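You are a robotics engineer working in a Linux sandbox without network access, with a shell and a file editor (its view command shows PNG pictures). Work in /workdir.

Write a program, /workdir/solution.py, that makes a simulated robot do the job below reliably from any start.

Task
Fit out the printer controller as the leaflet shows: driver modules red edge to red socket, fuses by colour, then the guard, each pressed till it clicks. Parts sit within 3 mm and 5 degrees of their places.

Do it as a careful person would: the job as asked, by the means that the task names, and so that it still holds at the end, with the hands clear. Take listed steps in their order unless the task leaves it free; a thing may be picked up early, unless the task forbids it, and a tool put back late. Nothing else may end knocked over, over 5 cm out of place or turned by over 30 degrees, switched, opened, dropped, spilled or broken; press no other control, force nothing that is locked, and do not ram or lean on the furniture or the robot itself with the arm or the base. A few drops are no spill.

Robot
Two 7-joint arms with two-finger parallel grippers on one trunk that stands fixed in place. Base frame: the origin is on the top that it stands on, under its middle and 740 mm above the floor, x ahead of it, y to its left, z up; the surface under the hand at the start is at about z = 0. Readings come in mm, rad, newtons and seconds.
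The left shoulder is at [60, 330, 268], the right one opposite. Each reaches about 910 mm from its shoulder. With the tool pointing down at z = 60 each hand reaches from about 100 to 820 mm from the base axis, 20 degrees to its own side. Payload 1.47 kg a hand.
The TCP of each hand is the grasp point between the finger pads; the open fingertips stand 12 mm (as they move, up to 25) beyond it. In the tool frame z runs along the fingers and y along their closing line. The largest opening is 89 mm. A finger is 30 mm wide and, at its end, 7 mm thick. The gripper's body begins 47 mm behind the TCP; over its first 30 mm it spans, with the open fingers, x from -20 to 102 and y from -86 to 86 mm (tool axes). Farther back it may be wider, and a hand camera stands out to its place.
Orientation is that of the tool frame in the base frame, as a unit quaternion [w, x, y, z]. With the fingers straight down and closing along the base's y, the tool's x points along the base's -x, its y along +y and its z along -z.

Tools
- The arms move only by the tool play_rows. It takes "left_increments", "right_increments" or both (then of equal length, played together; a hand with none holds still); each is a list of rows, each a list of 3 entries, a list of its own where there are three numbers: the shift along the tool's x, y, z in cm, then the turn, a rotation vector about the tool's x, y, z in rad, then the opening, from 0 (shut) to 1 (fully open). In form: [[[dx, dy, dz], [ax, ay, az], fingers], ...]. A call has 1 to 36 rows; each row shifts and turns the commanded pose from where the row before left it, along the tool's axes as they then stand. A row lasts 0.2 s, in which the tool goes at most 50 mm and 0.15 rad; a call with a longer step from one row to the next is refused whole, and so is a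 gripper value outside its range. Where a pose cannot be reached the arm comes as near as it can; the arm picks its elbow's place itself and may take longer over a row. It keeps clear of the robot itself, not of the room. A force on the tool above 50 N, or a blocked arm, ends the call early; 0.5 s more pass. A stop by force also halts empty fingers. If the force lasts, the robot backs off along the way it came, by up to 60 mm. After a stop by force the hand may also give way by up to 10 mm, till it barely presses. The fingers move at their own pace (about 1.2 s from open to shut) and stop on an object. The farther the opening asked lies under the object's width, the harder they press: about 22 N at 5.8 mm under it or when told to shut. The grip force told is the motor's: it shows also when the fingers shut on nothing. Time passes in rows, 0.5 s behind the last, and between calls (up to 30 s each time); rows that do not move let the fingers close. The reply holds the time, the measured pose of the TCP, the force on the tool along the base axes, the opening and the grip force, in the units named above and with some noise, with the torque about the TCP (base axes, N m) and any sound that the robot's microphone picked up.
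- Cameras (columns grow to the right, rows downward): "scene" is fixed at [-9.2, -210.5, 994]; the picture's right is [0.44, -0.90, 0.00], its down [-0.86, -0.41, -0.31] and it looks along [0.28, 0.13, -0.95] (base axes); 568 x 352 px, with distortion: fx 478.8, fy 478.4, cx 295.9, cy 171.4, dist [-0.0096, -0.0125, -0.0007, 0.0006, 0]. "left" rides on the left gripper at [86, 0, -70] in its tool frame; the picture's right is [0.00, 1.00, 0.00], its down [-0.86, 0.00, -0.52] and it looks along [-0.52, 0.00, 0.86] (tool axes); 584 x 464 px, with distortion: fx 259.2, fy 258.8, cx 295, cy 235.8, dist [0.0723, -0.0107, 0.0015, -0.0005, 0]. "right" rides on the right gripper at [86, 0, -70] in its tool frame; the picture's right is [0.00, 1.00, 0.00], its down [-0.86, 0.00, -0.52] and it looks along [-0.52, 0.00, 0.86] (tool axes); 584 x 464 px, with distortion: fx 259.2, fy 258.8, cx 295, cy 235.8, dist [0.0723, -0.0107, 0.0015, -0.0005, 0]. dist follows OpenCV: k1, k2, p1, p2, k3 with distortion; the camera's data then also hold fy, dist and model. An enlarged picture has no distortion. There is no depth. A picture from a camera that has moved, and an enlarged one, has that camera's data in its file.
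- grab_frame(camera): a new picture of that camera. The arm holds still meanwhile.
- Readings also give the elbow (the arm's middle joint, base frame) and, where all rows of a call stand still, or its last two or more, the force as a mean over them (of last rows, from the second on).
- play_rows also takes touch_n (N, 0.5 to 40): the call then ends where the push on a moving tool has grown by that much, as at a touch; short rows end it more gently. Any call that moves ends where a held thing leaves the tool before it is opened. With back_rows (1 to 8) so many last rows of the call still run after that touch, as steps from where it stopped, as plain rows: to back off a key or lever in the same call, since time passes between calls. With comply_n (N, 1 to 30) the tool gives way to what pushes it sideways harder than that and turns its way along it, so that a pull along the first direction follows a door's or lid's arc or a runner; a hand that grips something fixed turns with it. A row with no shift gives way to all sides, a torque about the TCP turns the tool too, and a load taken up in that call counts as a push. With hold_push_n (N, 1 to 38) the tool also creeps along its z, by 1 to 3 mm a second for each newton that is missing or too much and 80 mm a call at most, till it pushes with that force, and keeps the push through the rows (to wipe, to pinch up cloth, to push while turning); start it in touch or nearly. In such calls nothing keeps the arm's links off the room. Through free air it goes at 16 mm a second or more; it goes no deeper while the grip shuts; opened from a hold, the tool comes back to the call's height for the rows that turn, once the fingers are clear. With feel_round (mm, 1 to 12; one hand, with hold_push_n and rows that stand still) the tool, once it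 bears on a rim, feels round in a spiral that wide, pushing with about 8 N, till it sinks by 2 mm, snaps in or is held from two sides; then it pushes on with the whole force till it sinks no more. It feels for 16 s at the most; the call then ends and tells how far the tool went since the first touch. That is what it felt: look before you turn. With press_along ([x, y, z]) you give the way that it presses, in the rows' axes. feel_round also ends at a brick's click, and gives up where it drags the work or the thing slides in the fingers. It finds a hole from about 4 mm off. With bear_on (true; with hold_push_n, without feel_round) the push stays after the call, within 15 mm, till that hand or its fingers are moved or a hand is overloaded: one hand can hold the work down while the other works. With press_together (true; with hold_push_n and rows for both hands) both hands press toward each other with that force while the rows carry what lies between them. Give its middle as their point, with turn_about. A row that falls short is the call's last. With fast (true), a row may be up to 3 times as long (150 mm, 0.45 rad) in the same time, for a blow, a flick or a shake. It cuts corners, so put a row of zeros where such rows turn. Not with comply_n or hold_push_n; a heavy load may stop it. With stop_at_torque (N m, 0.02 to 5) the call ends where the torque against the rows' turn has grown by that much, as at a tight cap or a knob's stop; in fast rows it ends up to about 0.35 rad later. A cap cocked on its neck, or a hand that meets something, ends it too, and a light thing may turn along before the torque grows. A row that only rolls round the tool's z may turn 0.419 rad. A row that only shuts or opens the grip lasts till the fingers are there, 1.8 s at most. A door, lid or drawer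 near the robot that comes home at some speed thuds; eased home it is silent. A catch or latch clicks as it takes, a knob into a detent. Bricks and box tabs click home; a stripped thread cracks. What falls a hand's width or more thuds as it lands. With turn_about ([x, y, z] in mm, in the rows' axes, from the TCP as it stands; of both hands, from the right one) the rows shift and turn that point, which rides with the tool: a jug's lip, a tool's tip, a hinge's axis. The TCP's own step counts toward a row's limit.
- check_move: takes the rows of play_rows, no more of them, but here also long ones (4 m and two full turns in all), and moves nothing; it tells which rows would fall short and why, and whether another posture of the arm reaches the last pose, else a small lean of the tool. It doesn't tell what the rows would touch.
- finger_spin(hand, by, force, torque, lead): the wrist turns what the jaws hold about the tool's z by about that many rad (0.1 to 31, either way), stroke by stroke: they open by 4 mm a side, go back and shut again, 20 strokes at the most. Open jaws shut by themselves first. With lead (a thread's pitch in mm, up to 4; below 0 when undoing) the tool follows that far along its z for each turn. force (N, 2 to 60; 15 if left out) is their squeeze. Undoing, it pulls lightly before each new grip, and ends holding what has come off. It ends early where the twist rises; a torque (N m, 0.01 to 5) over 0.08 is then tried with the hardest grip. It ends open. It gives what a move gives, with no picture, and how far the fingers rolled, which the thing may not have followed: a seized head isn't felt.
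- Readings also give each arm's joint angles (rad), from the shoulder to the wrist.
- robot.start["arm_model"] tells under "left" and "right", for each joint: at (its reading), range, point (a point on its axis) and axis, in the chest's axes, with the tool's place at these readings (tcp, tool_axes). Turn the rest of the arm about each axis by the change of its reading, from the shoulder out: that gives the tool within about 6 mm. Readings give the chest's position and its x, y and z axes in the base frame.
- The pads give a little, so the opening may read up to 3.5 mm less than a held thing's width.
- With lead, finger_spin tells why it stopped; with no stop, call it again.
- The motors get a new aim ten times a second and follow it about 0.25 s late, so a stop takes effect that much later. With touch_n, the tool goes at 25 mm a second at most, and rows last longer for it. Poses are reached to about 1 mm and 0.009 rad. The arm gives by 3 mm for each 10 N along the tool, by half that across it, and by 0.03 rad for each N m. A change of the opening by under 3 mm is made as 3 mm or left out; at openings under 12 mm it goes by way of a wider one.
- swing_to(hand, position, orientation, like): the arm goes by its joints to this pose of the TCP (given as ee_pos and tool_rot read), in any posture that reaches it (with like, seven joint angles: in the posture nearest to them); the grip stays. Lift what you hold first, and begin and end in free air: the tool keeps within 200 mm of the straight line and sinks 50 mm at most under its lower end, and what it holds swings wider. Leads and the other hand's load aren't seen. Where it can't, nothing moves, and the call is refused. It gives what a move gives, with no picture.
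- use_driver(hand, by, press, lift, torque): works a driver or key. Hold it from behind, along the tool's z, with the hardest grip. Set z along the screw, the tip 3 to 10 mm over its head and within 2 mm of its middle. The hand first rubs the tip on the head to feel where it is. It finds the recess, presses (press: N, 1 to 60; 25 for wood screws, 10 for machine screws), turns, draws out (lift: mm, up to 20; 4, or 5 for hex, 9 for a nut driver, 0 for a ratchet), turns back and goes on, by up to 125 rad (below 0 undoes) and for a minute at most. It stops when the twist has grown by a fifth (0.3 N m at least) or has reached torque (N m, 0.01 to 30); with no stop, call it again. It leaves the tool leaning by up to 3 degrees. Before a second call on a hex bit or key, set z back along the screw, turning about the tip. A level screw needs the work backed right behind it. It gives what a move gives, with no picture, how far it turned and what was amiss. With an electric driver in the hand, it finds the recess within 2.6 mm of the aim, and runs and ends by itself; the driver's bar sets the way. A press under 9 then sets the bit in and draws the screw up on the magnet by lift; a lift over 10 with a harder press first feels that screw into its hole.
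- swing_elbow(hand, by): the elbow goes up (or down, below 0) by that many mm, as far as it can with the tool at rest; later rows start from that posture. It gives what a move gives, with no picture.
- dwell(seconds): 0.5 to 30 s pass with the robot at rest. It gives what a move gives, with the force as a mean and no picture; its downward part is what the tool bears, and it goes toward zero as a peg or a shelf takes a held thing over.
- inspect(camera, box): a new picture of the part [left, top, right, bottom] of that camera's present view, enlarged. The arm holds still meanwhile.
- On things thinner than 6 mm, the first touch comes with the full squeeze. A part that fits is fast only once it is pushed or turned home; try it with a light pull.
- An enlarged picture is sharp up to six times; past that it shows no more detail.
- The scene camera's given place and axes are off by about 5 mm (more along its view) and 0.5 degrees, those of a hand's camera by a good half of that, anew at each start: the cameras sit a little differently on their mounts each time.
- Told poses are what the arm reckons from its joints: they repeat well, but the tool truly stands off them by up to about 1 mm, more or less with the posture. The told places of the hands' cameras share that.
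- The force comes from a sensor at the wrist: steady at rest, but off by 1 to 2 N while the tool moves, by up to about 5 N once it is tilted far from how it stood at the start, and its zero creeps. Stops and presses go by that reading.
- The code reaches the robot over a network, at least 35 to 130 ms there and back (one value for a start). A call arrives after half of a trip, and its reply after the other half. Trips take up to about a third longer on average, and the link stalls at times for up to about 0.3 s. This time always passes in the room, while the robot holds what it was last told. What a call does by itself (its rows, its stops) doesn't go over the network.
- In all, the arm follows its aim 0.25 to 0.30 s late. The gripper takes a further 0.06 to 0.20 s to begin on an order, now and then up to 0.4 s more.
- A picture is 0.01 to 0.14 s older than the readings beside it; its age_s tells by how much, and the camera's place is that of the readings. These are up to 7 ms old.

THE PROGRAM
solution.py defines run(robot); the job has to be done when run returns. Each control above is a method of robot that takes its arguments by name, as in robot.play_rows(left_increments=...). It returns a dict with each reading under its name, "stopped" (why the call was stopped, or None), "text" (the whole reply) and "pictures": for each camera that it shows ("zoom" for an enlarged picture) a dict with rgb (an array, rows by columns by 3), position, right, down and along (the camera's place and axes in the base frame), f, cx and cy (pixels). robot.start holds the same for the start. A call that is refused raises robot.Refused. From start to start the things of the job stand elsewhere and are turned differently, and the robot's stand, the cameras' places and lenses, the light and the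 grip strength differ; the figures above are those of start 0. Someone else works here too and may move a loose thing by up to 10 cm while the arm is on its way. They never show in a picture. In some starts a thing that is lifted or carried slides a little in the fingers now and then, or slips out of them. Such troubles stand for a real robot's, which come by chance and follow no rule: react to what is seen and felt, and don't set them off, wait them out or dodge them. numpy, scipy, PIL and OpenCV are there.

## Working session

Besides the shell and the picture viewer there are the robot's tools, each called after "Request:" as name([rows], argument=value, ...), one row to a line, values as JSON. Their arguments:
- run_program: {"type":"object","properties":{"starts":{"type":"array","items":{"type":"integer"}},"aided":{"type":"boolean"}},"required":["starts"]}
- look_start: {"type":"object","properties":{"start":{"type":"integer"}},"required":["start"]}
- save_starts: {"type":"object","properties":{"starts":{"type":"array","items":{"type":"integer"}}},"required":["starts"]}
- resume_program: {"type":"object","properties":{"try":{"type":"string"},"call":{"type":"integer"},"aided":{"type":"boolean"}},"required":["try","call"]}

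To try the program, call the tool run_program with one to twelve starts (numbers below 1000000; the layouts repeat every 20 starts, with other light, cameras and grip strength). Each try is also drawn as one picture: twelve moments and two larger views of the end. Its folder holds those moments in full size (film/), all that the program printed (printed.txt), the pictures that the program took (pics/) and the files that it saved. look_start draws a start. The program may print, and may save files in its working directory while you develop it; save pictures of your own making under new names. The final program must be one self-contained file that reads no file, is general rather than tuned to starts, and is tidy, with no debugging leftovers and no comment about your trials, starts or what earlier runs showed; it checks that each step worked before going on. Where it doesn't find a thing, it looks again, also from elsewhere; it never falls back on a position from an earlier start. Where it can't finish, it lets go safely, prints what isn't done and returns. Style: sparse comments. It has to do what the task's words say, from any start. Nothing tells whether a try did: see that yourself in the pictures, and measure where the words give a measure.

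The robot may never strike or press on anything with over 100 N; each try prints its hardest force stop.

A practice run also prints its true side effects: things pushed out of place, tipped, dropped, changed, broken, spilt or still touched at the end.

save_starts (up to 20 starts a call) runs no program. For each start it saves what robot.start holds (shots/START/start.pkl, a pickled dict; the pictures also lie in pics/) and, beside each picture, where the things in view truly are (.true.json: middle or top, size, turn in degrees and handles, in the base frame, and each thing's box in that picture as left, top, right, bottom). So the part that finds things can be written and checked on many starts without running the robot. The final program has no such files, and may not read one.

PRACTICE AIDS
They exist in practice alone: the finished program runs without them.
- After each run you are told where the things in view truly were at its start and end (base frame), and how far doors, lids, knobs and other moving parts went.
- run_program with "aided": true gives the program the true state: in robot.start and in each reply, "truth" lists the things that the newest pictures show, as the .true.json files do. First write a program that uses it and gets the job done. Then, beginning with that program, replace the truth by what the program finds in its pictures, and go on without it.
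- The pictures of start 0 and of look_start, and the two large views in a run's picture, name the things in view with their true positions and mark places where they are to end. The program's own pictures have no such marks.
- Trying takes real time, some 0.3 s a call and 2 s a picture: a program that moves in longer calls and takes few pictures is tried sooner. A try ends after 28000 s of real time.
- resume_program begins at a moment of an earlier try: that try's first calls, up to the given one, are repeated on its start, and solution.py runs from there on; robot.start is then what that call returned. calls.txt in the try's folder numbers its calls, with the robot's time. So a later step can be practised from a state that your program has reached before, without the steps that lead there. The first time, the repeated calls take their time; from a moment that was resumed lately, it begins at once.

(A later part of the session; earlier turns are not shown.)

```bash
cd /workdir; cat dev/p6_job.py
```

```text
# Where a grip leads: into the seat with the fingers upright or slanting, to standing, or to lying.
SEAT, SLANT, STAND, LAY = "seat", "slant", "stand", "lay"
STEEPEST = {SEAT: 6, SLANT: 30, STAND: 62, LAY: 62}
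Plan = collections.namedtuple("Plan", "part grip aims")


class Planner(Scene):
    """Chooses grips and places. A part that cannot go straight to its seat is stood up or laid out first."""

    doubt, failed = 0.01, ()

    def free_spot(self, part):
        spots, others = SPOTS[self.arm.side], [t.shape for t in self.things() if t is not part]
        room = clearance(pose(EYE, spots), np.array([[0, 0, 20, 1, 1, 20.0]]), others, part.model.span + 65)
        return spots[(room - 0.3 * norm(spots - spots.mean(0), axis=1) + rng.normal(0, 3, len(spots))).argmax()]

    def seats(self, model, seat):
        return self.big[CONTROLLER].pose @ shift(seat) @ np.array(model.turns)

    def places(self, part, seat, aim):
        """Poses in which a part may be left. One that stands on its head is also left to topple over."""
        model = part.model
        if aim in (SEAT, SLANT):
            return self.seats(model, seat)
        if aim == STAND and "fuse" in model.name:
            poses = np.array([self.big[BOARD].pose @ shift(stand) @ T for stand in STANDS for T in model.turns])
            others = [t.shape for t in self.things() if t is not part]
            return poses[clearance(raised(poses, 7), grown(model.solid, 2), others) > -1.6]
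        middle, poses = self.free_spot(part), []
        rests = np.vstack([model.rests, unit(model.rests) * rad(130)]) if part.pose[2, 2] < -0.8 else model.rests
        for R in [EYE] if aim == STAND else turn(rests):
            for heading in rad([-125, -90, -55, 55, 90, 125] if aim == STAND else [-120, -105, 90, 110]):
                T = pose(turn(Z * (self.arm.heading(middle) + heading - np.arctan2(R[1, 2], R[0, 2]))) @ R, middle)
                poses.append(raised(T, -lowest(T, model.solid)))
        return np.array(poses)

    def strain(self, tools, hand, obstacles, steepest):
        """How awkward and tight each tool pose is; inf where it will not do."""
        lean, twist = self.arm.posture(tools)
        lean, twist = np.degrees(norm(lean, axis=-1)), np.degrees(np.abs(twist))
        costs = np.where((lean < steepest) & (twist < 155), 0.2 * (lean / 60) ** 2 + 0.2 * (twist / 155) ** 4, np.inf)
        costs += 0.4 * self.arm.flips(tools) + self.arm.cramped(tools)
        for rise, least, weight in ((0, 0, 0.01), (2.5, 0.8, 0.2), (10, 0.8, 0.05), (25, 0.8, 0.05)):
            ok = np.isfinite(costs)
            gaps = self.arm.clearance(backed_off(tools[ok], rise), hand, obstacles)
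            costs[ok] += np.where(gaps > least, weight * (3 - gaps), np.inf)
        return costs

    def options(self, part, seat, aim):
        """Grips by which a loose part can be picked up and left as aimed: cost, part, grip and place."""
        model, obstacles = part.model, self.obstacles(part)
        if aim == SLANT and model is not GUARD and part.pose[2, 2] < 0.97:
            return
        places, steepest = self.places(part, seat, aim), STEEPEST[aim]
        for (index, hold), (spare, extra) in itertools.product(enumerate(model.holds), ((9, 0), (4.5, 0.3))):
            if aim in (SEAT, SLANT) and not hold.for_pressing or not len(places):
                continue
            poses, costs = grips(model, index)
            width = hold.size[hold.axis]
            hand = hand_boxes(width, width + spare)
            puts = raised(places, 1.5 * (aim == LAY))[:, None] @ inv(poses)
            ok = ((puts[..., 2, 2] < -np.cos(rad(steepest))) & (lowest(puts, hand[:4]) > 0)).any(0)
            poses, puts = poses[ok], puts[:, ok]
            picks = levelled(part.pose, hold) @ inv(poses)
            costs = costs[ok] + extra + self.strain(picks, hand, obstacles + [(part.pose, hold.keep_off)], 62)
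            sights = (backed_off(picks, 25) @ MOUNT)[:, :3, 3] - part.centre
            costs += 0.3 * (first_hit(0 * sights + part.centre, sights, obstacles) < 1)
            costs += 0.4 * sum(alike(picks, tool) for tool in self.failed)
            best = np.argsort(costs + rng.normal(0, 0.08, len(costs)))[:min(160, np.isfinite(costs).sum())]
            tools = puts[:, best].reshape(-1, 4, 4)
            total = costs[best] + self.strain(tools, hand, obstacles, steepest).reshape(len(places), -1)
            if aim == STAND and "fuse" in model.name:
                total += 0.5 * ramp(angle(tools[:, :3, :3] @ (LENS - 25 * Z), Z), 35, 70).reshape(total.shape)
            for p, g in np.argwhere(np.isfinite(total)):
                yield total[p, g], part, Grip(hold, width + spare, poses[best[g]]), places[p]

    def plan(self, parts, seat, aims, worst=np.inf):
        """The part and grip that get furthest towards the seat and that the arm can carry out."""
        arm = self.arm
        self.untwist()
        for k, aim in enumerate(aims):
            options = [option for part in parts for option in self.options(part, seat, aim)]
            options.sort(key=lambda option: option[0] + rng.normal(0, self.doubt))
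            refused = np.zeros((0, 2, 4, 4))
            for cost, part, grip, place in options:
                if cost > (worst if aim == aims[-1] else 2.4) or len(refused) > 25:
                    break
                pick, put = both = np.stack([levelled(part.pose, grip.hold), place]) @ inv(grip.pose)
                if alike(refused, both).all(1).any():
                    continue
                arm.opening = grip.opening
                there, on = self.route(arm.aim, pick), self.route(pick, put, Thing(part.model, grip.pose))
                if there and on and arm.reaches(*there, pick, *on, put):
                    return Plan(part, grip, aims[k:])
                refused = np.concatenate([refused, both[None]])
        return None

    def strokes(self, part):
        """Ways to drag a part by its top into free room with the shut fingers: cost, tool pose and shift."""
        arm, solid, obstacles, hand = self.arm, part.model.solid, self.obstacles(part), hand_boxes(0, 0)
        ways, twists = turn(np.outer(rad(np.arange(0, 360, 15)), Z)) @ X, rad(np.arange(-150, 151, 15))
        offsets = np.repeat([0 * Z, *ways[::3]], len(twists), 0)
        twists = np.resize(twists, len(offsets))
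        tools = arm.tool(part.centre + 7 * offsets + 70 * Z, twists)
        for _ in range(8):
            tools = raised(tools, -clearance(tools, hand, [part.shape], 50))
        fit = arm.clearance(raised(tools, -1.5), hand, obstacles) > 0.5
        tools, awkward = tools[fit], (0.2 * norm(offsets, axis=1) + 0.2 * (twists / 2.7) ** 4)[fit]
        for way, length in itertools.product(ways, (30, 60)):
            steps = shift(np.outer(np.linspace(3, length, 10), way))
            if not len(tools) or clearance(raised(steps @ part.pose, 1.5), solid, obstacles).min() < 0:
                continue
            end = part.centre + length * way
            ground = end - Z * first_hit(end[None], -Z[None], obstacles)
            crowded = np.mean(clearance(shift(ground + 25 * ways + 3 * Z), np.zeros((1, 6)), obstacles) < 0)
            cost = crowded + 0.3 * (1 - way @ unit(SPOTS[arm.side].mean(0) - part.centre)) + length / 600
            cost += 0.5 * (lowest(*part.shape) > ground[2] + 5)
            gaps = arm.clearance((steps[1::2, None] @ tools).reshape(-1, 4, 4), hand, obstacles).reshape(5, -1).min(0)
            for k in np.flatnonzero(gaps > 0.5):
                yield cost + awkward[k] + 0.1 * (3 - gaps[k]), tools[k], length * way


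class Job(Planner):
    """Picks, carries, sets down and presses, and checks each step."""

    def __init__(self, robot):
        super().__init__(robot)
        self.course, self.stale, self.rest, self.worst = None, False, None, None
        self.pressed, self.checked = {}, set()
        self.mishaps = Trouble, robot.Refused, ValueError, cv2.error

    def steer(self, goal, within=0.4):
        """Moves to a near goal. The joints stick a little, so a miss is mended by going up and down again."""
        self.go(goal, step=4, touch_n=4)
        for _ in range(5):
            miss = (goal - self.arm.pose)[:3, 3] * (1, 1, 0)
            if norm(miss) > within:
                aim = shift(0.4 * miss) @ self.arm.aim
                self.go(raised(aim, 5), aim, step=2.6)

    def sink(self, goal):
        """Moves slowly to the goal and eases off till the hand barely presses. True if a touch came first."""
        arm, self.rest = self.arm, self.arm.force
        arm.move(goal, step=1, touch_n=3.5)
        touched = bool(arm.stopped)
        for _ in range(3):
            if (arm.force - self.rest)[2] > 0.7:
                arm.move(raised(arm.aim, (arm.force - self.rest)[2] / 2.5), step=1)
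        return touched

    def drag(self, part):
        """Drags a part that cannot be gripped well out into free room. False if there is no way to."""
        arm, arm.opening, refused = self.arm, 0, np.zeros((0, 4, 4))
        for _, first, stroke in sorted(self.strokes(part), key=lambda found: found[0] + rng.normal(0, self.doubt)):
            if len(refused) > 25 or alike(refused, first).any():
                continue
            way = self.route(arm.aim, first)
            if way and arm.reaches(*way, first, shift(stroke) @ first) and self.travel(raised(first, 25)):
                self.steer(raised(first, 10), 0.6)
                if not self.sink(raised(arm.aim, (first - arm.pose)[2, 3] - 3)):
                    raise Trouble(f"the {part.model.name} is no longer where it was")
                arm.move(shift(stroke) @ arm.aim, step=3, hold_push_n=5)
                arm.aim = arm.pose
                self.go(raised(arm.aim, 25), step=5)
                self.loose.remove(part)
                self.examine(part.centre + stroke)
                return True
            refused = np.concatenate([refused, first[None]])
        return False

    def grasp(self, plan):
        arm, part, grip = self.arm, plan.part, plan.grip
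        model, hold, arm.opening = part.model, grip.hold, grip.opening
        self.failed += (levelled(part.pose, hold) @ inv(grip.pose),)
        if not self.travel(backed_off(self.failed[-1], 25)):
            raise Trouble(f"there is no way to the {model.name}")
        views = self.sights([arm.zoom(part.centre, 0.75 * model.span)], part)
        T, share = track(model, part.pose, views, LEVEL * (2, 2, 0, 0, 0, 0.05))
        if share < 0.45 or apart(T, part.pose, model.centre)[0] > 3:
            raise Trouble(f"the {model.name} is no longer where it was")
        part.pose = T
        goal, width = levelled(part.pose, hold) @ inv(grip.pose), hold.size[hold.axis]
        fingers = finger_boxes(grip.opening, grip.opening)
        to_touch = clearance(backed_off(goal, -2)[None], fingers, self.obstacles(part))[0] < -0.2
        self.steer(backed_off(goal, 10), 0.6)
        if not self.sink(backed_off(arm.aim, -apart(arm.pose, goal)[0] - 3.5 * to_touch)) and to_touch:
            self.go(backed_off(arm.aim, 1.5), step=1)
        if apart(arm.pose, goal)[0] > 4.2 or (arm.pose - goal)[2, 3] > 2.5:
            raise Trouble(f"the fingers met something on their way to the {model.name}")
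        arm.jaws(width - 10)
        if not -3 < arm.width - width < 1.5:
            raise Trouble(f"the fingers did not close squarely on the {model.name}")
        self.course, self.failed = plan, self.failed[:-1]

    def pick(self, plan):
        arm, part = self.arm, plan.part
        self.grasp(plan)
        self.loose.remove(part)
        self.held = Thing(part.model, arm.pose @ centred(inv(arm.pose) @ part.pose, plan.grip.hold, arm.middle), arm)
        self.go(backed_off(arm.aim, 25), step=5)
        self.go(raised(arm.aim, 20), step=10)
        self.check_held()

    def look_at_held(self, lower=0):
        arm, part = self.arm, self.held
        points = [(apply(part.pose, point), span) for point, span in part.model.sights]
        lens = apply(arm.pose, LENS)
        return [arm.zoom(point - Z * lower, span) for point, span in points if norm(point - lens) < 160]

    def check_held(self, views=None):
        """Measures anew how the part lies in the fingers. It can slide and turn between the pads."""
        arm, part, hold = self.arm, self.held, self.course.grip.hold
        if not arm.gripping:
            raise Trouble(f"the {part.model.name} has left the fingers")
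        x, y, z = arm.pose[:3, :3].T
        slides = np.array([[*(2 * z), 0, 0, 0], [*(0.8 * x), 0, 0, 0], [*(0.4 * y), 0, 0, 0], [0, 0, 0, *(0.08 * y)]])
        squared = arm.pose @ centred(part.local, hold, arm.middle)
        T, share = track(part.model, squared, self.sights(views or self.look_at_held(), part), slides)
        if share < 0.34:
            raise Trouble(f"the {part.model.name} does not lie in the fingers as it should")
        if share > 0.7:
            arm.middle += 0.5 * (apply(inv(arm.pose) @ T, hold.centre)[1] - arm.middle)
        moved = norm(apply(T, corners(part.model.bulk)) - apply(part.pose, corners(part.model.bulk)), axis=2).max()
        part.pose = T if moved > 0.4 else arm.pose @ centred(part.local, hold, arm.middle)

    def let_go(self):
        arm = self.arm
        arm.jaws(max(self.course.grip.opening, arm.width + 4))
        self.held = None
        self.go(backed_off(arm.aim, 25), step=5)

    def check_base(self, base, views):
        """Measures anew where the controller or the board lies."""
        free = UPRIGHT if base.model is CONTROLLER else LEVEL
        T, share = refit(base.model, base.pose, self.sights(views, base), free * (1.8, 1.8, 0.4, 0, 0, 0.008),
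                         tries=20, reaches=(3, 2, 1.3, 0.8, 0.5, 0.4), free=free, firmness=3)
        if share < 0.4:
            raise Trouble(f"the {base.model.name} is no longer where it was")
        base.pose = T

    def line_up(self, base, local):
        """Brings the held part just over its place on a big thing, judging both in the same pictures."""
        arm, part = self.arm, self.held
        for look in range(3):
            views = self.look_at_held(12 * (look == 0))
            self.check_held(views)
            self.check_base(base, views)
            over = raised(base.pose @ local, part.model.prongs + (7 if part.model is GUARD else 3))
            if norm((over - part.pose)[:2, 3]) > 0.5 or max(apart(over, part.pose)) > 1.3:
                goal = over @ inv(part.local)
                if apart(goal, arm.pose)[1] > 6:
                    raise Trouble(f"the {part.model.name} has turned in the fingers")
                self.steer(goal)
            elif look:
                break
        return base.pose @ local

    def height_over(self, place):
        return (self.held.pose - place)[2, 3]

    def leave(self):
        """Lets go of a part that has been set down, and sees how it has come to lie."""
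        near = self.held.centre
        self.let_go()
        if not self.examine(near):
            raise Trouble("the part is not where it was set down")

    def lay(self, place):
        self.check_held()
        self.steer(raised(place, 7) @ inv(self.held.local), 2)
        self.sink(raised(self.arm.aim, -self.height_over(place) - 3))
        if self.height_over(place) > 5:
            raise Trouble(f"the {self.held.model.name} met something as it was set down")
        self.leave()

    def stand_fuse(self, place):
        """Sets the fuse into a stand, probing across the slot. The first touch tells how far off it was seen."""
        arm, part, board = self.arm, self.held, self.big[BOARD]
        place, rim = self.line_up(board, inv(board.pose) @ place), part.model.prongs
        for k, offset in enumerate((0, 0, 0.7, -0.7, 1.4, -1.4, 2.1, -2.1)):
            if k:
                self.go(raised(arm.aim, 3), step=3)
                self.steer(raised(place, rim + 3) @ shift(Y * offset) @ inv(part.local), 0.3)
            self.sink(raised(arm.aim, -self.height_over(place) - 0.5))
            if self.height_over(place) < 3:
                return self.leave()
            if not k:
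                sight, error = part.centre - apply(arm.pose, LENS), rim + 0.3 - self.height_over(place)
                part.pose = shift(sight / sight[2] * np.clip(error, -1.5, 1.5)) @ part.pose
        self.course = self.course._replace(aims=[LAY])
        raise Trouble("the fuse does not go into the stand")

    def holds_fast(self):
        """Tries with a light pull whether the held part is stuck. A full pull would lift the controller."""
        arm = self.arm
        if arm.move(raised(arm.aim, 5), step=0.7, touch_n=3.5):
            return False
        arm.bear(1, self.rest)
        return True

    def insert(self, place, seat):
        """Presses the held part into its seat and lets go. On the rim it first feels round for the holes."""
        arm, part, controller = self.arm, self.held, self.big[CONTROLLER]
        local, prongs = inv(controller.pose) @ place, part.model.prongs
        for attempt in range(3):
            place, clicks = self.line_up(controller, local), arm.clicks
            self.sink(raised(arm.aim, -self.height_over(place) - 1))
            if self.height_over(place) > prongs + 4:
                break
            arm.bear(6, self.rest)
            if self.height_over(place) > prongs - 2 - 0.7 * attempt:
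                arm.bear(1, self.rest)
                arm.feel_round()
            entered = self.height_over(place) < prongs - 2 and apart(part.pose, place)[0] < prongs - 1
            if entered and arm.clicks == clicks:
                arm.bear(19, self.rest)
            arm.bear(1, self.rest)
            if arm.clicks > clicks or entered and self.holds_fast():
                self.fitted[seat], self.pressed[seat] = Thing(part.model, place, controller), arm.clicks > clicks
                return self.let_go()
            self.go(raised(arm.aim, prongs + 6), step=3)
        self.course = self.course._replace(aims=[STAND, LAY])
        raise Trouble(f"the {part.model.name} does not click home")

    def deliver(self, seat):
        """Leaves the held part as far on its way as the grip allows."""
        arm, part = self.arm, self.held
        hand = hand_boxes(arm.width, self.course.grip.opening)
        for aim in self.course.aims:
            places = self.places(part, seat, aim)
            tools = places @ inv(part.local)
            costs = self.strain(raised(tools, 2.5), hand, self.obstacles(), STEEPEST[aim] + 6)
            for k in np.argsort(costs + rng.normal(0, self.doubt, len(costs)))[:np.isfinite(costs).sum()]:
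                way = self.route(arm.aim, tools[k])
                if way and arm.reaches(*way, tools[k]) and self.travel(raised(tools[k], part.model.prongs + 22)):
                    if aim in (SEAT, SLANT):
                        return self.insert(places[k], seat)
                    if aim == STAND and "fuse" in part.model.name:
                        return self.stand_fuse(places[k])
                    return self.lay(places[k])
        self.put_aside()

    def reach_over(self, point):
        """Brings the TCP to a point with the fingers straight down, at any twist that gets there."""
        if not any(self.travel(self.arm.tool(point, twist)) for twist in rad([0, 60, -60, 120, -120])):
            raise Trouble(f"the {self.arm.side} arm finds no way")

    def put_aside(self):
        """Sets down by touch a part that is held in an unknown or useless way."""
        height = self.held.model.span + 10
        self.reach_over(self.free_spot(self.held) + Z * height)
        self.sink(raised(self.arm.aim, 22 - height))
        self.held.pose = self.arm.pose @ shift(Z * 20)
        self.leave()

    def take(self, model, seat):
        """Picks up a part of the model or, where none can be gripped, makes room for that."""
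        if self.stale or not any(part.model is model for part in self.loose):
            self.survey(model)
        self.stale, parts = False, [part for part in self.loose if part.model is model]
        seats = self.seats(model, seat)
        there = [part for part in parts if any(np.less(apart(part.pose, T), (5, 10)).all() for T in seats)]
        if there or not parts:
            # In its seat a part is easily overlooked among the controller's own colours.
            self.loose = [part for part in self.loose if part not in there]
            self.fitted[seat] = Thing(model, there[0].pose if there else seats[0], self.big[CONTROLLER])
            return
        plan = self.plan(parts, seat, [SEAT, SLANT] + [STAND, LAY] * (model is not GUARD), self.worst)
        self.worst += 0.3 * (not plan)
        if not plan and model is not GUARD:
            if any(self.drag(part) for part in parts):
                return
            near = [other for other in self.loose if any(norm(other.centre - part.centre) < 45 for part in parts)]
            plan = self.plan(near, seat, [LAY])
        if not plan:
            raise Trouble(f"the {model.name} cannot be gripped where it lies")
        self.pick(plan)

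    def is_home(self, seat):
        """Measures from two sides how a part sits in its seat. One that is not there counts as loose again."""
        part, controller, views = self.fitted[seat], self.big[CONTROLLER], []
        model = part.model
        for view in self.glimpses(part.centre, 1.3 * model.span, part):
            if model is not GUARD:
                before = controller.pose
                self.check_base(controller, [view])
                for earlier in views:
                    earlier.pose = controller.pose @ inv(before) @ earlier.pose
            views.append(view)
            if len(views) < 2:
                continue
            sights = self.sights(views, part)
            T, share = track(model, part.pose, sights, np.eye(6) * (1, 1, 3, 0.04, 0.04, 0.02))
            T, score = way_round(model, fit_edges(model, T, sights, (0.6, 0.4), firmness=0.3)[0], sights)
            place = min(self.seats(model, seat), key=lambda place: apart(T, place)[1])
            (off, turned), high = apart(T, place), (T - place)[2, 3]
            if share > 0.5 and score > 0 and high < model.prongs - 1.5 and off < model.prongs and turned < 12:
                part.pose = T
                return high < 1.6 and turned < 4.2 and (off < 2.9 or model is GUARD)
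            if len(views) > 3:
                break
        del self.fitted[seat]
        raise Trouble(f"the {model.name} is not in its seat")

    def secure(self, seat):
        """Makes sure that a part is home. One that is not, or has not clicked, is gripped anew and pressed."""
        part = self.fitted[seat]
        for attempt in range(3):
            if self.is_home(seat) and (attempt or self.pressed.get(seat)):
                return
            plan = self.plan([part], seat, [SEAT, SLANT])
            if plan:
                self.grasp(plan)
                self.arm.bear(21, self.rest)
                self.arm.bear(1, self.rest)
                self.pressed[seat] = True
                self.let_go()
        raise Trouble(f"the {part.model.name} does not go home")

    def back_away(self):
        """Rises clear of the table and of the other arm, with what the fingers still hold."""
        arm = self.arm
        arm.aim = arm.pose
        if not (self.held and arm.gripping):
            self.held = None
            arm.jaws(arm.width + 5)
        if arm.pose[2, 3] < 150:
            arm.move(backed_off(arm.aim, 25), step=5)
            arm.move(raised(arm.aim, 30), step=10)
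        away = (arm.pose[:3, 3] - arm.shoulder * (1, -1, 1)) * (1, 1, 0)
        if norm(away) < 220:
            arm.move(shift(50 * unit(away) + 15 * Z) @ arm.aim, step=5, touch_n=4)

    def recover(self, model, seat):
        """Backs away and finds the big things anew. A part lost over its seat is first sought there."""
        if self.held and self.held.model is model and not self.arm.gripping:
            place = self.seats(model, seat)[0]
            if apart(self.held.pose, place)[0] < 40:
                self.fitted[seat] = Thing(model, place, self.big[CONTROLLER])
        self.back_away()
        if self.held and model is GUARD:
            self.put_aside()
        if self.held or seat in self.fitted:
            next(self.overviews())
        if self.held:
            try:
                self.check_held()
            except Trouble:
                self.put_aside()

    def fit(self, model, seat):
        """Gets one part home, trying anew after each trouble. False if it has to give up."""
        troubles, unsure, self.worst, self.failed = 0, False, 1.6, ()
        self.checked.discard(seat)
        for attempt in range(40):
            self.doubt = 0.01 + 0.015 * attempt
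            try:
                if unsure:
                    self.recover(model, seat)
                unsure = False
                self.use(self.right if model is GUARD else self.left)
                if self.arm.mount is MOUNT:
                    self.calibrate()
                if seat not in self.fitted and not self.held:
                    self.take(model, seat)
                if self.held:
                    self.deliver(seat)
                if seat in self.fitted:
                    self.secure(seat)
                    self.checked.add(seat)
                    return True
            except self.mishaps as trouble:
                print("trying again:", trouble)
                unsure, self.stale, troubles = True, True, troubles + 1
                if troubles > 14:
                    break
        return False

    def finish(self):
        """Sets down whatever is still held and takes the hand out of the way."""
        for step in (self.back_away, lambda: self.held and self.put_aside(), self.park):
            try:
                step()
            except self.mishaps as trouble:
                print("while leaving:", trouble)


def run(robot):
    job = Job(robot)
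    # The small parts are all checked once more before the guard covers them.
    done = all(job.fit(model, seat) for model, seat in STEPS[:-1] + STEPS)
    job.finish()
    if done:
        print("All parts and the guard are home.")
    else:
        print("Not done:", ", ".join(model.name for model, seat in STEPS if seat not in job.checked))
```

```bash
cd /workdir; cat dev/p1_geo.py dev/p2_models.py
```

```text
"""Fits out the printer controller: four driver modules, two fuses, then the guard.

Lengths are in mm. Poses are 4x4 matrices. Things are modelled as sets of boxes; they are found
by colour, measured by fitting the models' edges to enlarged pictures, and turned upright by
setting them down and gripping them anew.
"""
import collections
import contextlib
import copy
import functools
import itertools

import cv2
import numpy as np
from scipy.ndimage import maximum_filter1d
from scipy.optimize import least_squares
from scipy.spatial.transform import Rotation

X, Y, Z = EYE = np.eye(3)
rad, norm, inv = np.radians, np.linalg.norm, np.linalg.inv
rng = np.random.default_rng(0)


# ---------------------------------------------------------------- geometry

def turn(vector):
    return Rotation.from_rotvec(vector).as_matrix()


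def turn_vector(R):
    return Rotation.from_matrix(R).as_rotvec()


def unit(v):
    return v / (norm(v, axis=-1, keepdims=True) + 1e-12)


def angle(a, b):
    return np.degrees(np.arccos(np.clip(np.sum(unit(a) * unit(b), -1), -1, 1)))


def pose(R=EYE, t=(0, 0, 0)):
    R, t = np.asarray(R, float), np.asarray(t, float)
    T = np.zeros(np.broadcast_shapes(R.shape[:-2], t.shape[:-1]) + (4, 4))
    T[..., :3, :3], T[..., :3, 3], T[..., 3, 3] = R, t, 1
    return T


def shift(t):
    return pose(EYE, t)


def apply(T, points):
    return np.asarray(points, float) @ T[:3, :3].T + T[:3, 3]


def nudge(T, step, about):
    """T shifted by step[:3] and turned by step[3:] round its own point `about`."""
    R = turn(step[..., 3:]) @ T[..., :3, :3]
    return pose(R, T[..., :3, 3] + (T[..., :3, :3] - R) @ about + step[..., :3])


def apart(A, B, about=(0, 0, 0)):
    return (norm(apply(A, about) - apply(B, about)),
            np.degrees(norm(turn_vector(A[:3, :3].T @ B[:3, :3]))))


def alike(A, B):
    """For each pair of poses, whether they lie within some 20 mm and 20 degrees of each other."""
    return np.abs((A - B) * (60, 60, 60, 1)).max((-2, -1)) < 20


def align(a, b):
    """The least turn that takes direction a to b."""
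    return turn(unit(np.cross(a, b)) * rad(angle(a, b))[..., None])


def sphere(n):
    k = np.arange(n) + 0.5
    z, a = 1 - 2 * k / n, k * np.pi * (3 - 5 ** 0.5)
    return np.stack([np.sqrt(1 - z * z) * np.cos(a), np.sqrt(1 - z * z) * np.sin(a), z], 1)


def grid(*axes):
    return np.stack(np.meshgrid(*axes, indexing="ij"), -1).reshape(-1, len(axes)).astype(float)


def ray_hits(origins, ways, boxes):
    """How far each ray runs to each box (centre, half size); inf where it misses."""
    near, far = -np.inf, np.inf
    for k in range(3):
        rate = 1 / np.where(np.abs(ways[:, k]) < 1e-9, 1e-9, ways[:, k])[:, None]
        middle = (boxes[:, k] - origins[:, k, None]) * rate
        reach = boxes[:, 3 + k] * np.abs(rate)
        near, far = np.maximum(near, middle - reach), np.minimum(far, middle + reach)
    return np.where((near <= far) & (far > 0), near, np.inf)


def first_hit(origins, ways, shapes):
    """How far each ray runs to the nearest of the shapes (pose, boxes)."""
    runs = np.full(len(ways), np.inf)
    for T, boxes in shapes:
        runs = np.minimum(runs, ray_hits(apply(inv(T), origins), ways @ T[:3, :3], boxes).min(1))
    return runs


def clearance(poses, boxes, obstacles, cap=3.0):
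    """How far the boxes, at each of the poses, stay from the obstacles (pose, boxes), up to cap."""
    least = np.full(len(poses), float(cap))
    for (T, fixed), first in itertools.product(obstacles, range(0, len(poses), 1500)):
        local = inv(T) @ poses[first:first + 1500]
        own = local[:, :3, :3].transpose(0, 2, 1)
        between = (boxes[:, :3] @ own + local[:, None, :3, 3])[:, :, None] - fixed[:, :3]
        gap = (np.abs(between) - (boxes[:, 3:] @ np.abs(own))[:, :, None] - fixed[:, 3:]).max(-1)
        n, k, m = np.nonzero(gap < cap)
        crossed = unit(np.cross(own[n][:, :, None], EYE) + 1e-6).reshape(-1, 9, 3)
        axes = np.concatenate([own[n], crossed], 1)
        more = (np.abs(axes @ between[n, k, m, :, None]) - np.abs(axes) @ fixed[m, 3:, None]
                - np.abs(axes @ local[n, :3, :3]) @ boxes[k, 3:, None])
        np.minimum.at(least, first + n, np.maximum(gap[n, k, m], more.max((1, 2))))
    return least


def corners(boxes):
    return boxes[:, None, :3] + boxes[:, None, 3:] * grid(*[(-1, 1)] * 3)


def grown(boxes, by):
    return boxes + np.repeat([0, by], 3)


def lowest(T, boxes):
    return (T[..., 2, :3] @ corners(boxes).reshape(-1, 3).T).min(-1) + T[..., 2, 3]


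def raised(T, by):
    return shift(np.multiply.outer(by, Z)) @ T


# ---------------------------------------------------------------- models

PAINTS = ["blue", "gold", "red", "black", "grey", "pins", "green", "orange", "wood", "paper",
          "not green", "not wood", "not paper"]
DIRECTIONS, NOTHING, HALF_TURN = sphere(500), np.zeros((0, 6)), pose(turn(Z * np.pi))
ATTITUDES = np.array([turn(Z * a) @ align(up, Z) for up in sphere(150) for a in rad(np.arange(0, 360, 15))])
# A box that the pads may pinch along an axis, and wider boxes that they must then miss.
Hold = collections.namedtuple("Hold", "axis centre size keep_off cost for_pressing")


class Model:
    """Boxes, with sample points along their edges and painted points on their faces."""

    def __init__(self, name, spacing, centre=(0, 0, 0)):
        self.name, self.colour, self.spacing = name, name.split()[0], spacing
        self.centre = np.array(centre, float)
        self.boxes, self.glass, self.edges, self.pitch = NOTHING, NOTHING, np.zeros((0, 14)), np.inf
        self.painted, self.marks, self.faces = np.zeros((0, 7)), np.zeros((0, 4)), None
        self.holds, self.rests, self.prongs, self.grain = [], [], 0, 1.0
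        self.span, self.sights = 60, [((0, 0, 2), 70)]
        self.attitudes, self.turns = ATTITUDES, [np.eye(4), HALF_TURN]

    @property
    def solid(self):
        return self.painted[:, :6] if len(self.painted) else self.boxes

    @property
    def bulk(self):
        return np.vstack([self.solid, self.glass])

    def line(self, middle, along, half, n1=Z, n2=Z, rounding=0.0):
        n = max(1, round(2 * half / self.spacing))
        half = max(half - 0.3 - rounding, 0.01)
        rows = [[*(middle + along * half * ((2 * k + 1) / n - 1)), *along, *n1, *n2, rounding, self.pitch]
                for k in range(n)]
        self.edges = np.vstack([self.edges, rows])

    def box(self, centre, size, paint=None, rounding=0.0, edges="all"):
        centre, half = np.array(centre, float), np.array(size) / 2
        self.boxes = np.vstack([self.boxes, [*centre, *half]])
        if paint:
            self.paint(centre, size, paint)
        for a, i, j in itertools.product(range(3), (-1, 1), (-1, 1)):
            n1, n2 = EYE[a - 1] * i, EYE[a - 2] * j
            if edges == "all" or edges == "upper" and min(n1[2], n2[2]) >= 0 or edges == "upright" and a == 2:
                self.line(centre + (n1 + n2) * half, EYE[a], half[a], n1, n2, rounding)

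    def paint(self, centre, size, paint):
        self.painted = np.vstack([self.painted, [*centre, *np.array(size) / 2, PAINTS.index(paint)]])

    def outline(self, centre, width, length, corner=0):
        for side in (-1, 1):
            self.line(np.array(centre) + Y * side * length / 2, X, width / 2 - corner)
            self.line(np.array(centre) + X * side * width / 2, Y, length / 2 - corner)

    def mark(self, points, paint):
        self.marks = np.vstack([self.marks, np.c_[points, np.full(len(points), PAINTS.index(paint))]])

    def hold(self, axis, centre, size, keep_off=NOTHING, cost=0.0, for_pressing=False):
        self.holds.append(Hold(axis, np.array(centre, float), np.array(size, float), keep_off, cost, for_pressing))

    def seen_from(self, ways):
        """For each viewing direction the painted points in sight: x, y, z, paint (-1 pads)."""
        if len(self.marks):
            return np.where(ways[:, 2, None, None] < -0.2, self.marks, -1).astype(np.float32)
        if self.faces is None:
            reach = norm(corners(self.solid) - self.centre, axis=2).max()
            sheet = grid(*[np.linspace(-reach, reach, 34)] * 2, [-60])
            self.grain, seen = (2 * reach / 33) ** 2, []
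            for way in DIRECTIONS:
                origins = self.centre + sheet @ align(Z, way).T
                runs = ray_hits(origins, np.tile(way, (len(sheet), 1)), self.painted)
                hit = np.isfinite(runs.min(1))
                seen.append(np.c_[origins[hit] + runs.min(1)[hit, None] * way,
                                  self.painted[runs.argmin(1)[hit], 6]])
            self.faces = np.full((len(seen), max(map(len, seen)), 4), -1, np.float32)
            for face, points in zip(self.faces, seen):
                face[:len(points)] = points
        return self.faces[(ways @ DIRECTIONS.T).argmax(1)]

    def contour(self, eye, reach=0):
        """The edge points in sight from `eye` with no like edge within `reach`, and their directions."""
        edges = self.edges[self.edges[:, 13] > 3 * reach]
        at, along, n1, n2 = (edges[:, k:k + 3] for k in (0, 3, 6, 9))
        ray = unit(eye - at)
        f1, f2 = (ray * n1).sum(1), (ray * n2).sum(1)
        out = unit(np.cross(along, ray))
        out *= np.sign((out * (n1 + n2)).sum(1))[:, None]
        out = np.where(((f1 > 0) & (f2 > 0))[:, None], unit(n1 + n2), out)
        ok = (np.maximum(f1, f2) > 0.1) & ((np.minimum(f1, f2) < 0) | (edges[:, 12] < 1))
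        ok[ok] = np.isinf(ray_hits((at + 0.06 * (n1 + n2))[ok], ray[ok], self.boxes)).all(1)
        return (at + edges[:, 12:13] * (out - n1 - n2))[ok], along[ok]


class Thing:
    """A model at a pose. With a carrier (an arm, the controller) it rides along."""

    def __init__(self, model, T, carrier=None):
        self.model, self.carrier = model, carrier
        self.pose = T

    @property
    def pose(self):
        return self.carrier.pose @ self.local if self.carrier else self.local

    @pose.setter
    def pose(self, T):
        self.local = inv(self.carrier.pose) @ T if self.carrier else T

    @property
    def centre(self):
        return apply(self.pose, self.model.centre)

    @property
    def shape(self):
        return self.pose, self.model.solid


def make_module(colour):
    """Origin between the headers' undersides; the red edge lies at -x."""
    m = Model(colour + " module", 1.2, (0, 0, 10.6))
    m.box((0, 0, 3.3), (15.3, 20.4, 1.6), "grey", 0.1)
    for side, paint in ((-1, "red"), (1, "black")):
        m.box((6.55 * side, 0, 1.25), (2.2, 20.2, 2.5), paint, 0.1)
        m.box((7 * side, 0, 4.7), (1.3, 20.2, 1.2), paint, 0.1)
        m.paint((6.35 * side, 0, -3), (0.7, 18.5, 6), "pins")
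        for k in range(8):
            m.box((6.35 * side, 2.54 * (k - 3.5), -3), (0.7, 0.7, 6), edges="upright")
    m.box((0, 0, 5.55), (12, 15, 2.9), rounding=0.1)
    for k in range(6):
        m.box((0, 2.77 * (k - 2.5), 12), (12, 1.15, 10), rounding=0.1)
    m.paint((0, 0, 10.55), (12, 15, 12.9), colour)
    base = np.array([[0, 0, 0, 7.65, 10.2, 6]])
    for axis, cost in ((0, 0.2), (1, 0)):
        m.hold(axis, (0, 0, 10.55), (12, 15, 12.9), base, cost, True)
        m.hold(axis, (0, 0, 2.5), (15.3, 20.4, 4), cost=0.7)
    m.hold(2, (0, 0, 5.5), (13.4, 15, 23), cost=0.6)
    m.rests = rad([97 * Y, -97 * Y, 102 * X, -102 * X])
    m.prongs, m.turns = 6, [np.eye(4)]
    return m


def make_fuse(colour):
    """Origin under the body, between the blades."""
    m = Model(colour + " fuse", 0.8, (0, 0, 6.3))
    m.box((0, 0, 5.25), (18.7, 4, 10.5), colour, 0.55)
    m.box((0, 0, 11.5), (19.25, 5.5, 2), colour, 0.55)
    for side in (-1, 1):
        m.box((4.62 * side, 0, -3.25), (5.1, 0.65, 6.5), "grey", 0.1)
    m.hold(0, (0, 0, 8.5), (19.2, 4.6, 8))
    m.hold(1, (0, 0, 9), (19, 5.4, 7), for_pressing=True)
    m.hold(2, (0, 0, 3), (14.5, 0.65, 19), cost=1.8)
    m.rests = rad([86 * X, -86 * X])
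    m.prongs = 6.5
    return m


SOCKETS = [(x, 22, 8.8) for x in (-48, -16, 16, 48)]
HOLDERS = [(-52, -24, 8.7), (-16, -24, 8.7)]
POSTS = grid((-83, 83), (-44, 44))
STANDS = [(-30, 55, 8.4), (30, 55, 8.4)]
GUARD_SEAT = (0, 0, 32)


def make_controller():
    """Origin on top of the circuit board, in its middle."""
    m = Model("controller", 2.0)
    m.box((0, 0, -0.8), (150, 84, 1.6))
    m.box((0, 0, -24), (200, 110, 32), edges=None)
    for x, y, z in SOCKETS:
        for side in (-1, 1):
            m.pitch = 4
            m.box((x + 6.35 * side, y, z / 2), (4, 22.6, z), rounding=0.2, edges="upper")
            m.pitch = 1.8
            for k in range(8):
                m.outline((x + 6.35 * side, y + 2.54 * (k - 3.5), z + 0.02), 1.39, 1.39)
        m.box((x, 38.5, 4), (12, 5, 8), edges=None)
        m.mark(grid([x - 6.35], y + np.linspace(-9, 9, 10), [z]), "red")
    for (x, y, z), colour in zip(HOLDERS, ("red", "blue")):
        m.pitch = 5
        m.box((x, y, z / 2), (23.9, 8.8, z), rounding=0.5, edges="upper")
        m.box((x, -35, -0.05), (24.2, 8.2, 0.2), edges=None)
        m.pitch = 2.5
        for side in (-1, 1):
            m.outline((x + 4.65 * side, y, z + 0.02), 5.9, 1.8)
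        m.mark(grid(x + np.array([-10, -9, 9, 10]), (-37, -35, -33), [0]), colour)
    m.box((21, -19, 0.85), (13.8, 13.8, 1.7), edges=None)
    m.box((59.4, -19, 6), (11, 24, 12), edges=None)
    m.box((43, -18, 5), (8, 20, 10), edges=None)
    for x, y in POSTS:
        m.box((x, y, 15.5), (9, 9, 47), edges=None)
        m.mark(grid([x], [y], np.linspace(0, 30, 8)), "orange")
    m.mark(grid(np.linspace(-70, 70, 15), (-8, -2, 4), [0]), "green")
    m.mark(grid((-71, 71), np.linspace(-30, 30, 7), [0]), "green")
    m.mark(grid((-80, 80), np.linspace(-30, 30, 7), [0]), "not green")
    m.mark(grid(np.linspace(-60, 60, 9), (-47, 47), [0]), "not green")
    return m


def make_board():
    """The board that the parts come on. Origin on its top, in the middle."""
    m = Model("board", 2.0)
    m.box((0, 0, -4.5), (130, 150, 9), rounding=0.5, edges="upper")
    for x, y in grid((-30, 30), (-35, 15)):
        m.box((x, y, 5.2), (10.2, 24, 10.4), rounding=0.5, edges="upper")
        m.mark(grid([x], y + np.linspace(-8, 8, 5), [9]), "not wood")
    for x, y, z in STANDS:
        for side in (-1, 1):
            m.box((x, y + 3.4 * side, z / 2), (22, 5, z), rounding=0.4, edges="upper")
        m.mark(grid(x + np.linspace(-8, 8, 5), (y - 3, y + 3), [7]), "not wood")
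    m.mark(grid((-60, -48, -10, 0, 10, 48, 60), np.linspace(-70, 70, 9), [0]), "wood")
    m.mark(grid((-77, -70, 70, 77), np.linspace(-70, 70, 7), [0]), "not wood")
    m.mark(grid(np.linspace(-60, 60, 7), (-87, -80, 80, 87), [0]), "not wood")
    return m


def make_leaflet():
    """Origin in the middle of the lower edge; y runs up the sheet."""
    m = Model("leaflet", 4.0)
    m.outline((0, 148.5, 0.02), 420, 297)
    m.box((0, 148.5, -45), (420, 297, 90), edges=None)
    m.mark(grid(np.linspace(-205, 205, 18), (3, 14, 130, 150, 290), [0]), "paper")
    m.mark(grid((-207, -196, 196, 207), np.linspace(10, 280, 12), [0]), "paper")
    m.mark(grid(np.linspace(-205, 205, 18), (-18, -7), [0]), "not paper")
    m.mark(grid((-228, -217, 217, 228), np.linspace(10, 280, 12), [0]), "not paper")
    return m


def make_guard():
    """Origin in the middle of the clear plate's underside."""
    m = Model("orange guard", 1.0, (0, 0, 13))
    m.box((0, 0, 13.1), (47.8, 13.5, 17.6), "orange", 2.3)
    m.pitch, m.spacing = 2, 5
    m.outline((0, 0, 4), 181.5, 103.8, corner=7)
    for (x, y), a in itertools.product(POSTS, np.arange(16) * np.pi / 8):
        m.line(np.array([x + 3 * np.cos(a), y + 3 * np.sin(a), 4]), turn(Z * a) @ Y, 0.1)
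    m.glass = np.array([[0, 0, 2, 91, 52, 2.0]])
    m.hold(1, (0, 0, 14), (26, 14, 12), m.glass, for_pressing=True)
    m.hold(0, (0, 0, 14), (47.8, 10, 12), m.glass, 0.6, for_pressing=True)
    m.attitudes = np.vstack([ATTITUDES[ATTITUDES[:, 2, 2] > 0.75], turn(np.outer(rad(np.arange(0, 360, 6)), Z))])
    m.prongs, m.span = 7, 130
    m.sights = [((0, 0, 10), 120)] + [((x, y, 0), 60) for x, y in POSTS]
    return m


TABLE = np.eye(4), np.array([[300, 0, -50, 1500, 1500, 50.0]])
CONTROLLER, BOARD, LEAFLET, GUARD = make_controller(), make_board(), make_leaflet(), make_guard()
LYING = {CONTROLLER: shift(Z * 39.2), LEAFLET: pose(turn(X * rad(63.2))), BOARD: shift(Z * 8.6)}
BLUE_MODULE, GOLD_MODULE = make_module("blue"), make_module("gold")
RED_FUSE, BLUE_FUSE = make_fuse("red"), make_fuse("blue")
STEPS = list(zip([BLUE_MODULE] * 3 + [GOLD_MODULE, RED_FUSE, BLUE_FUSE, GUARD], SOCKETS + HOLDERS + [GUARD_SEAT]))
```

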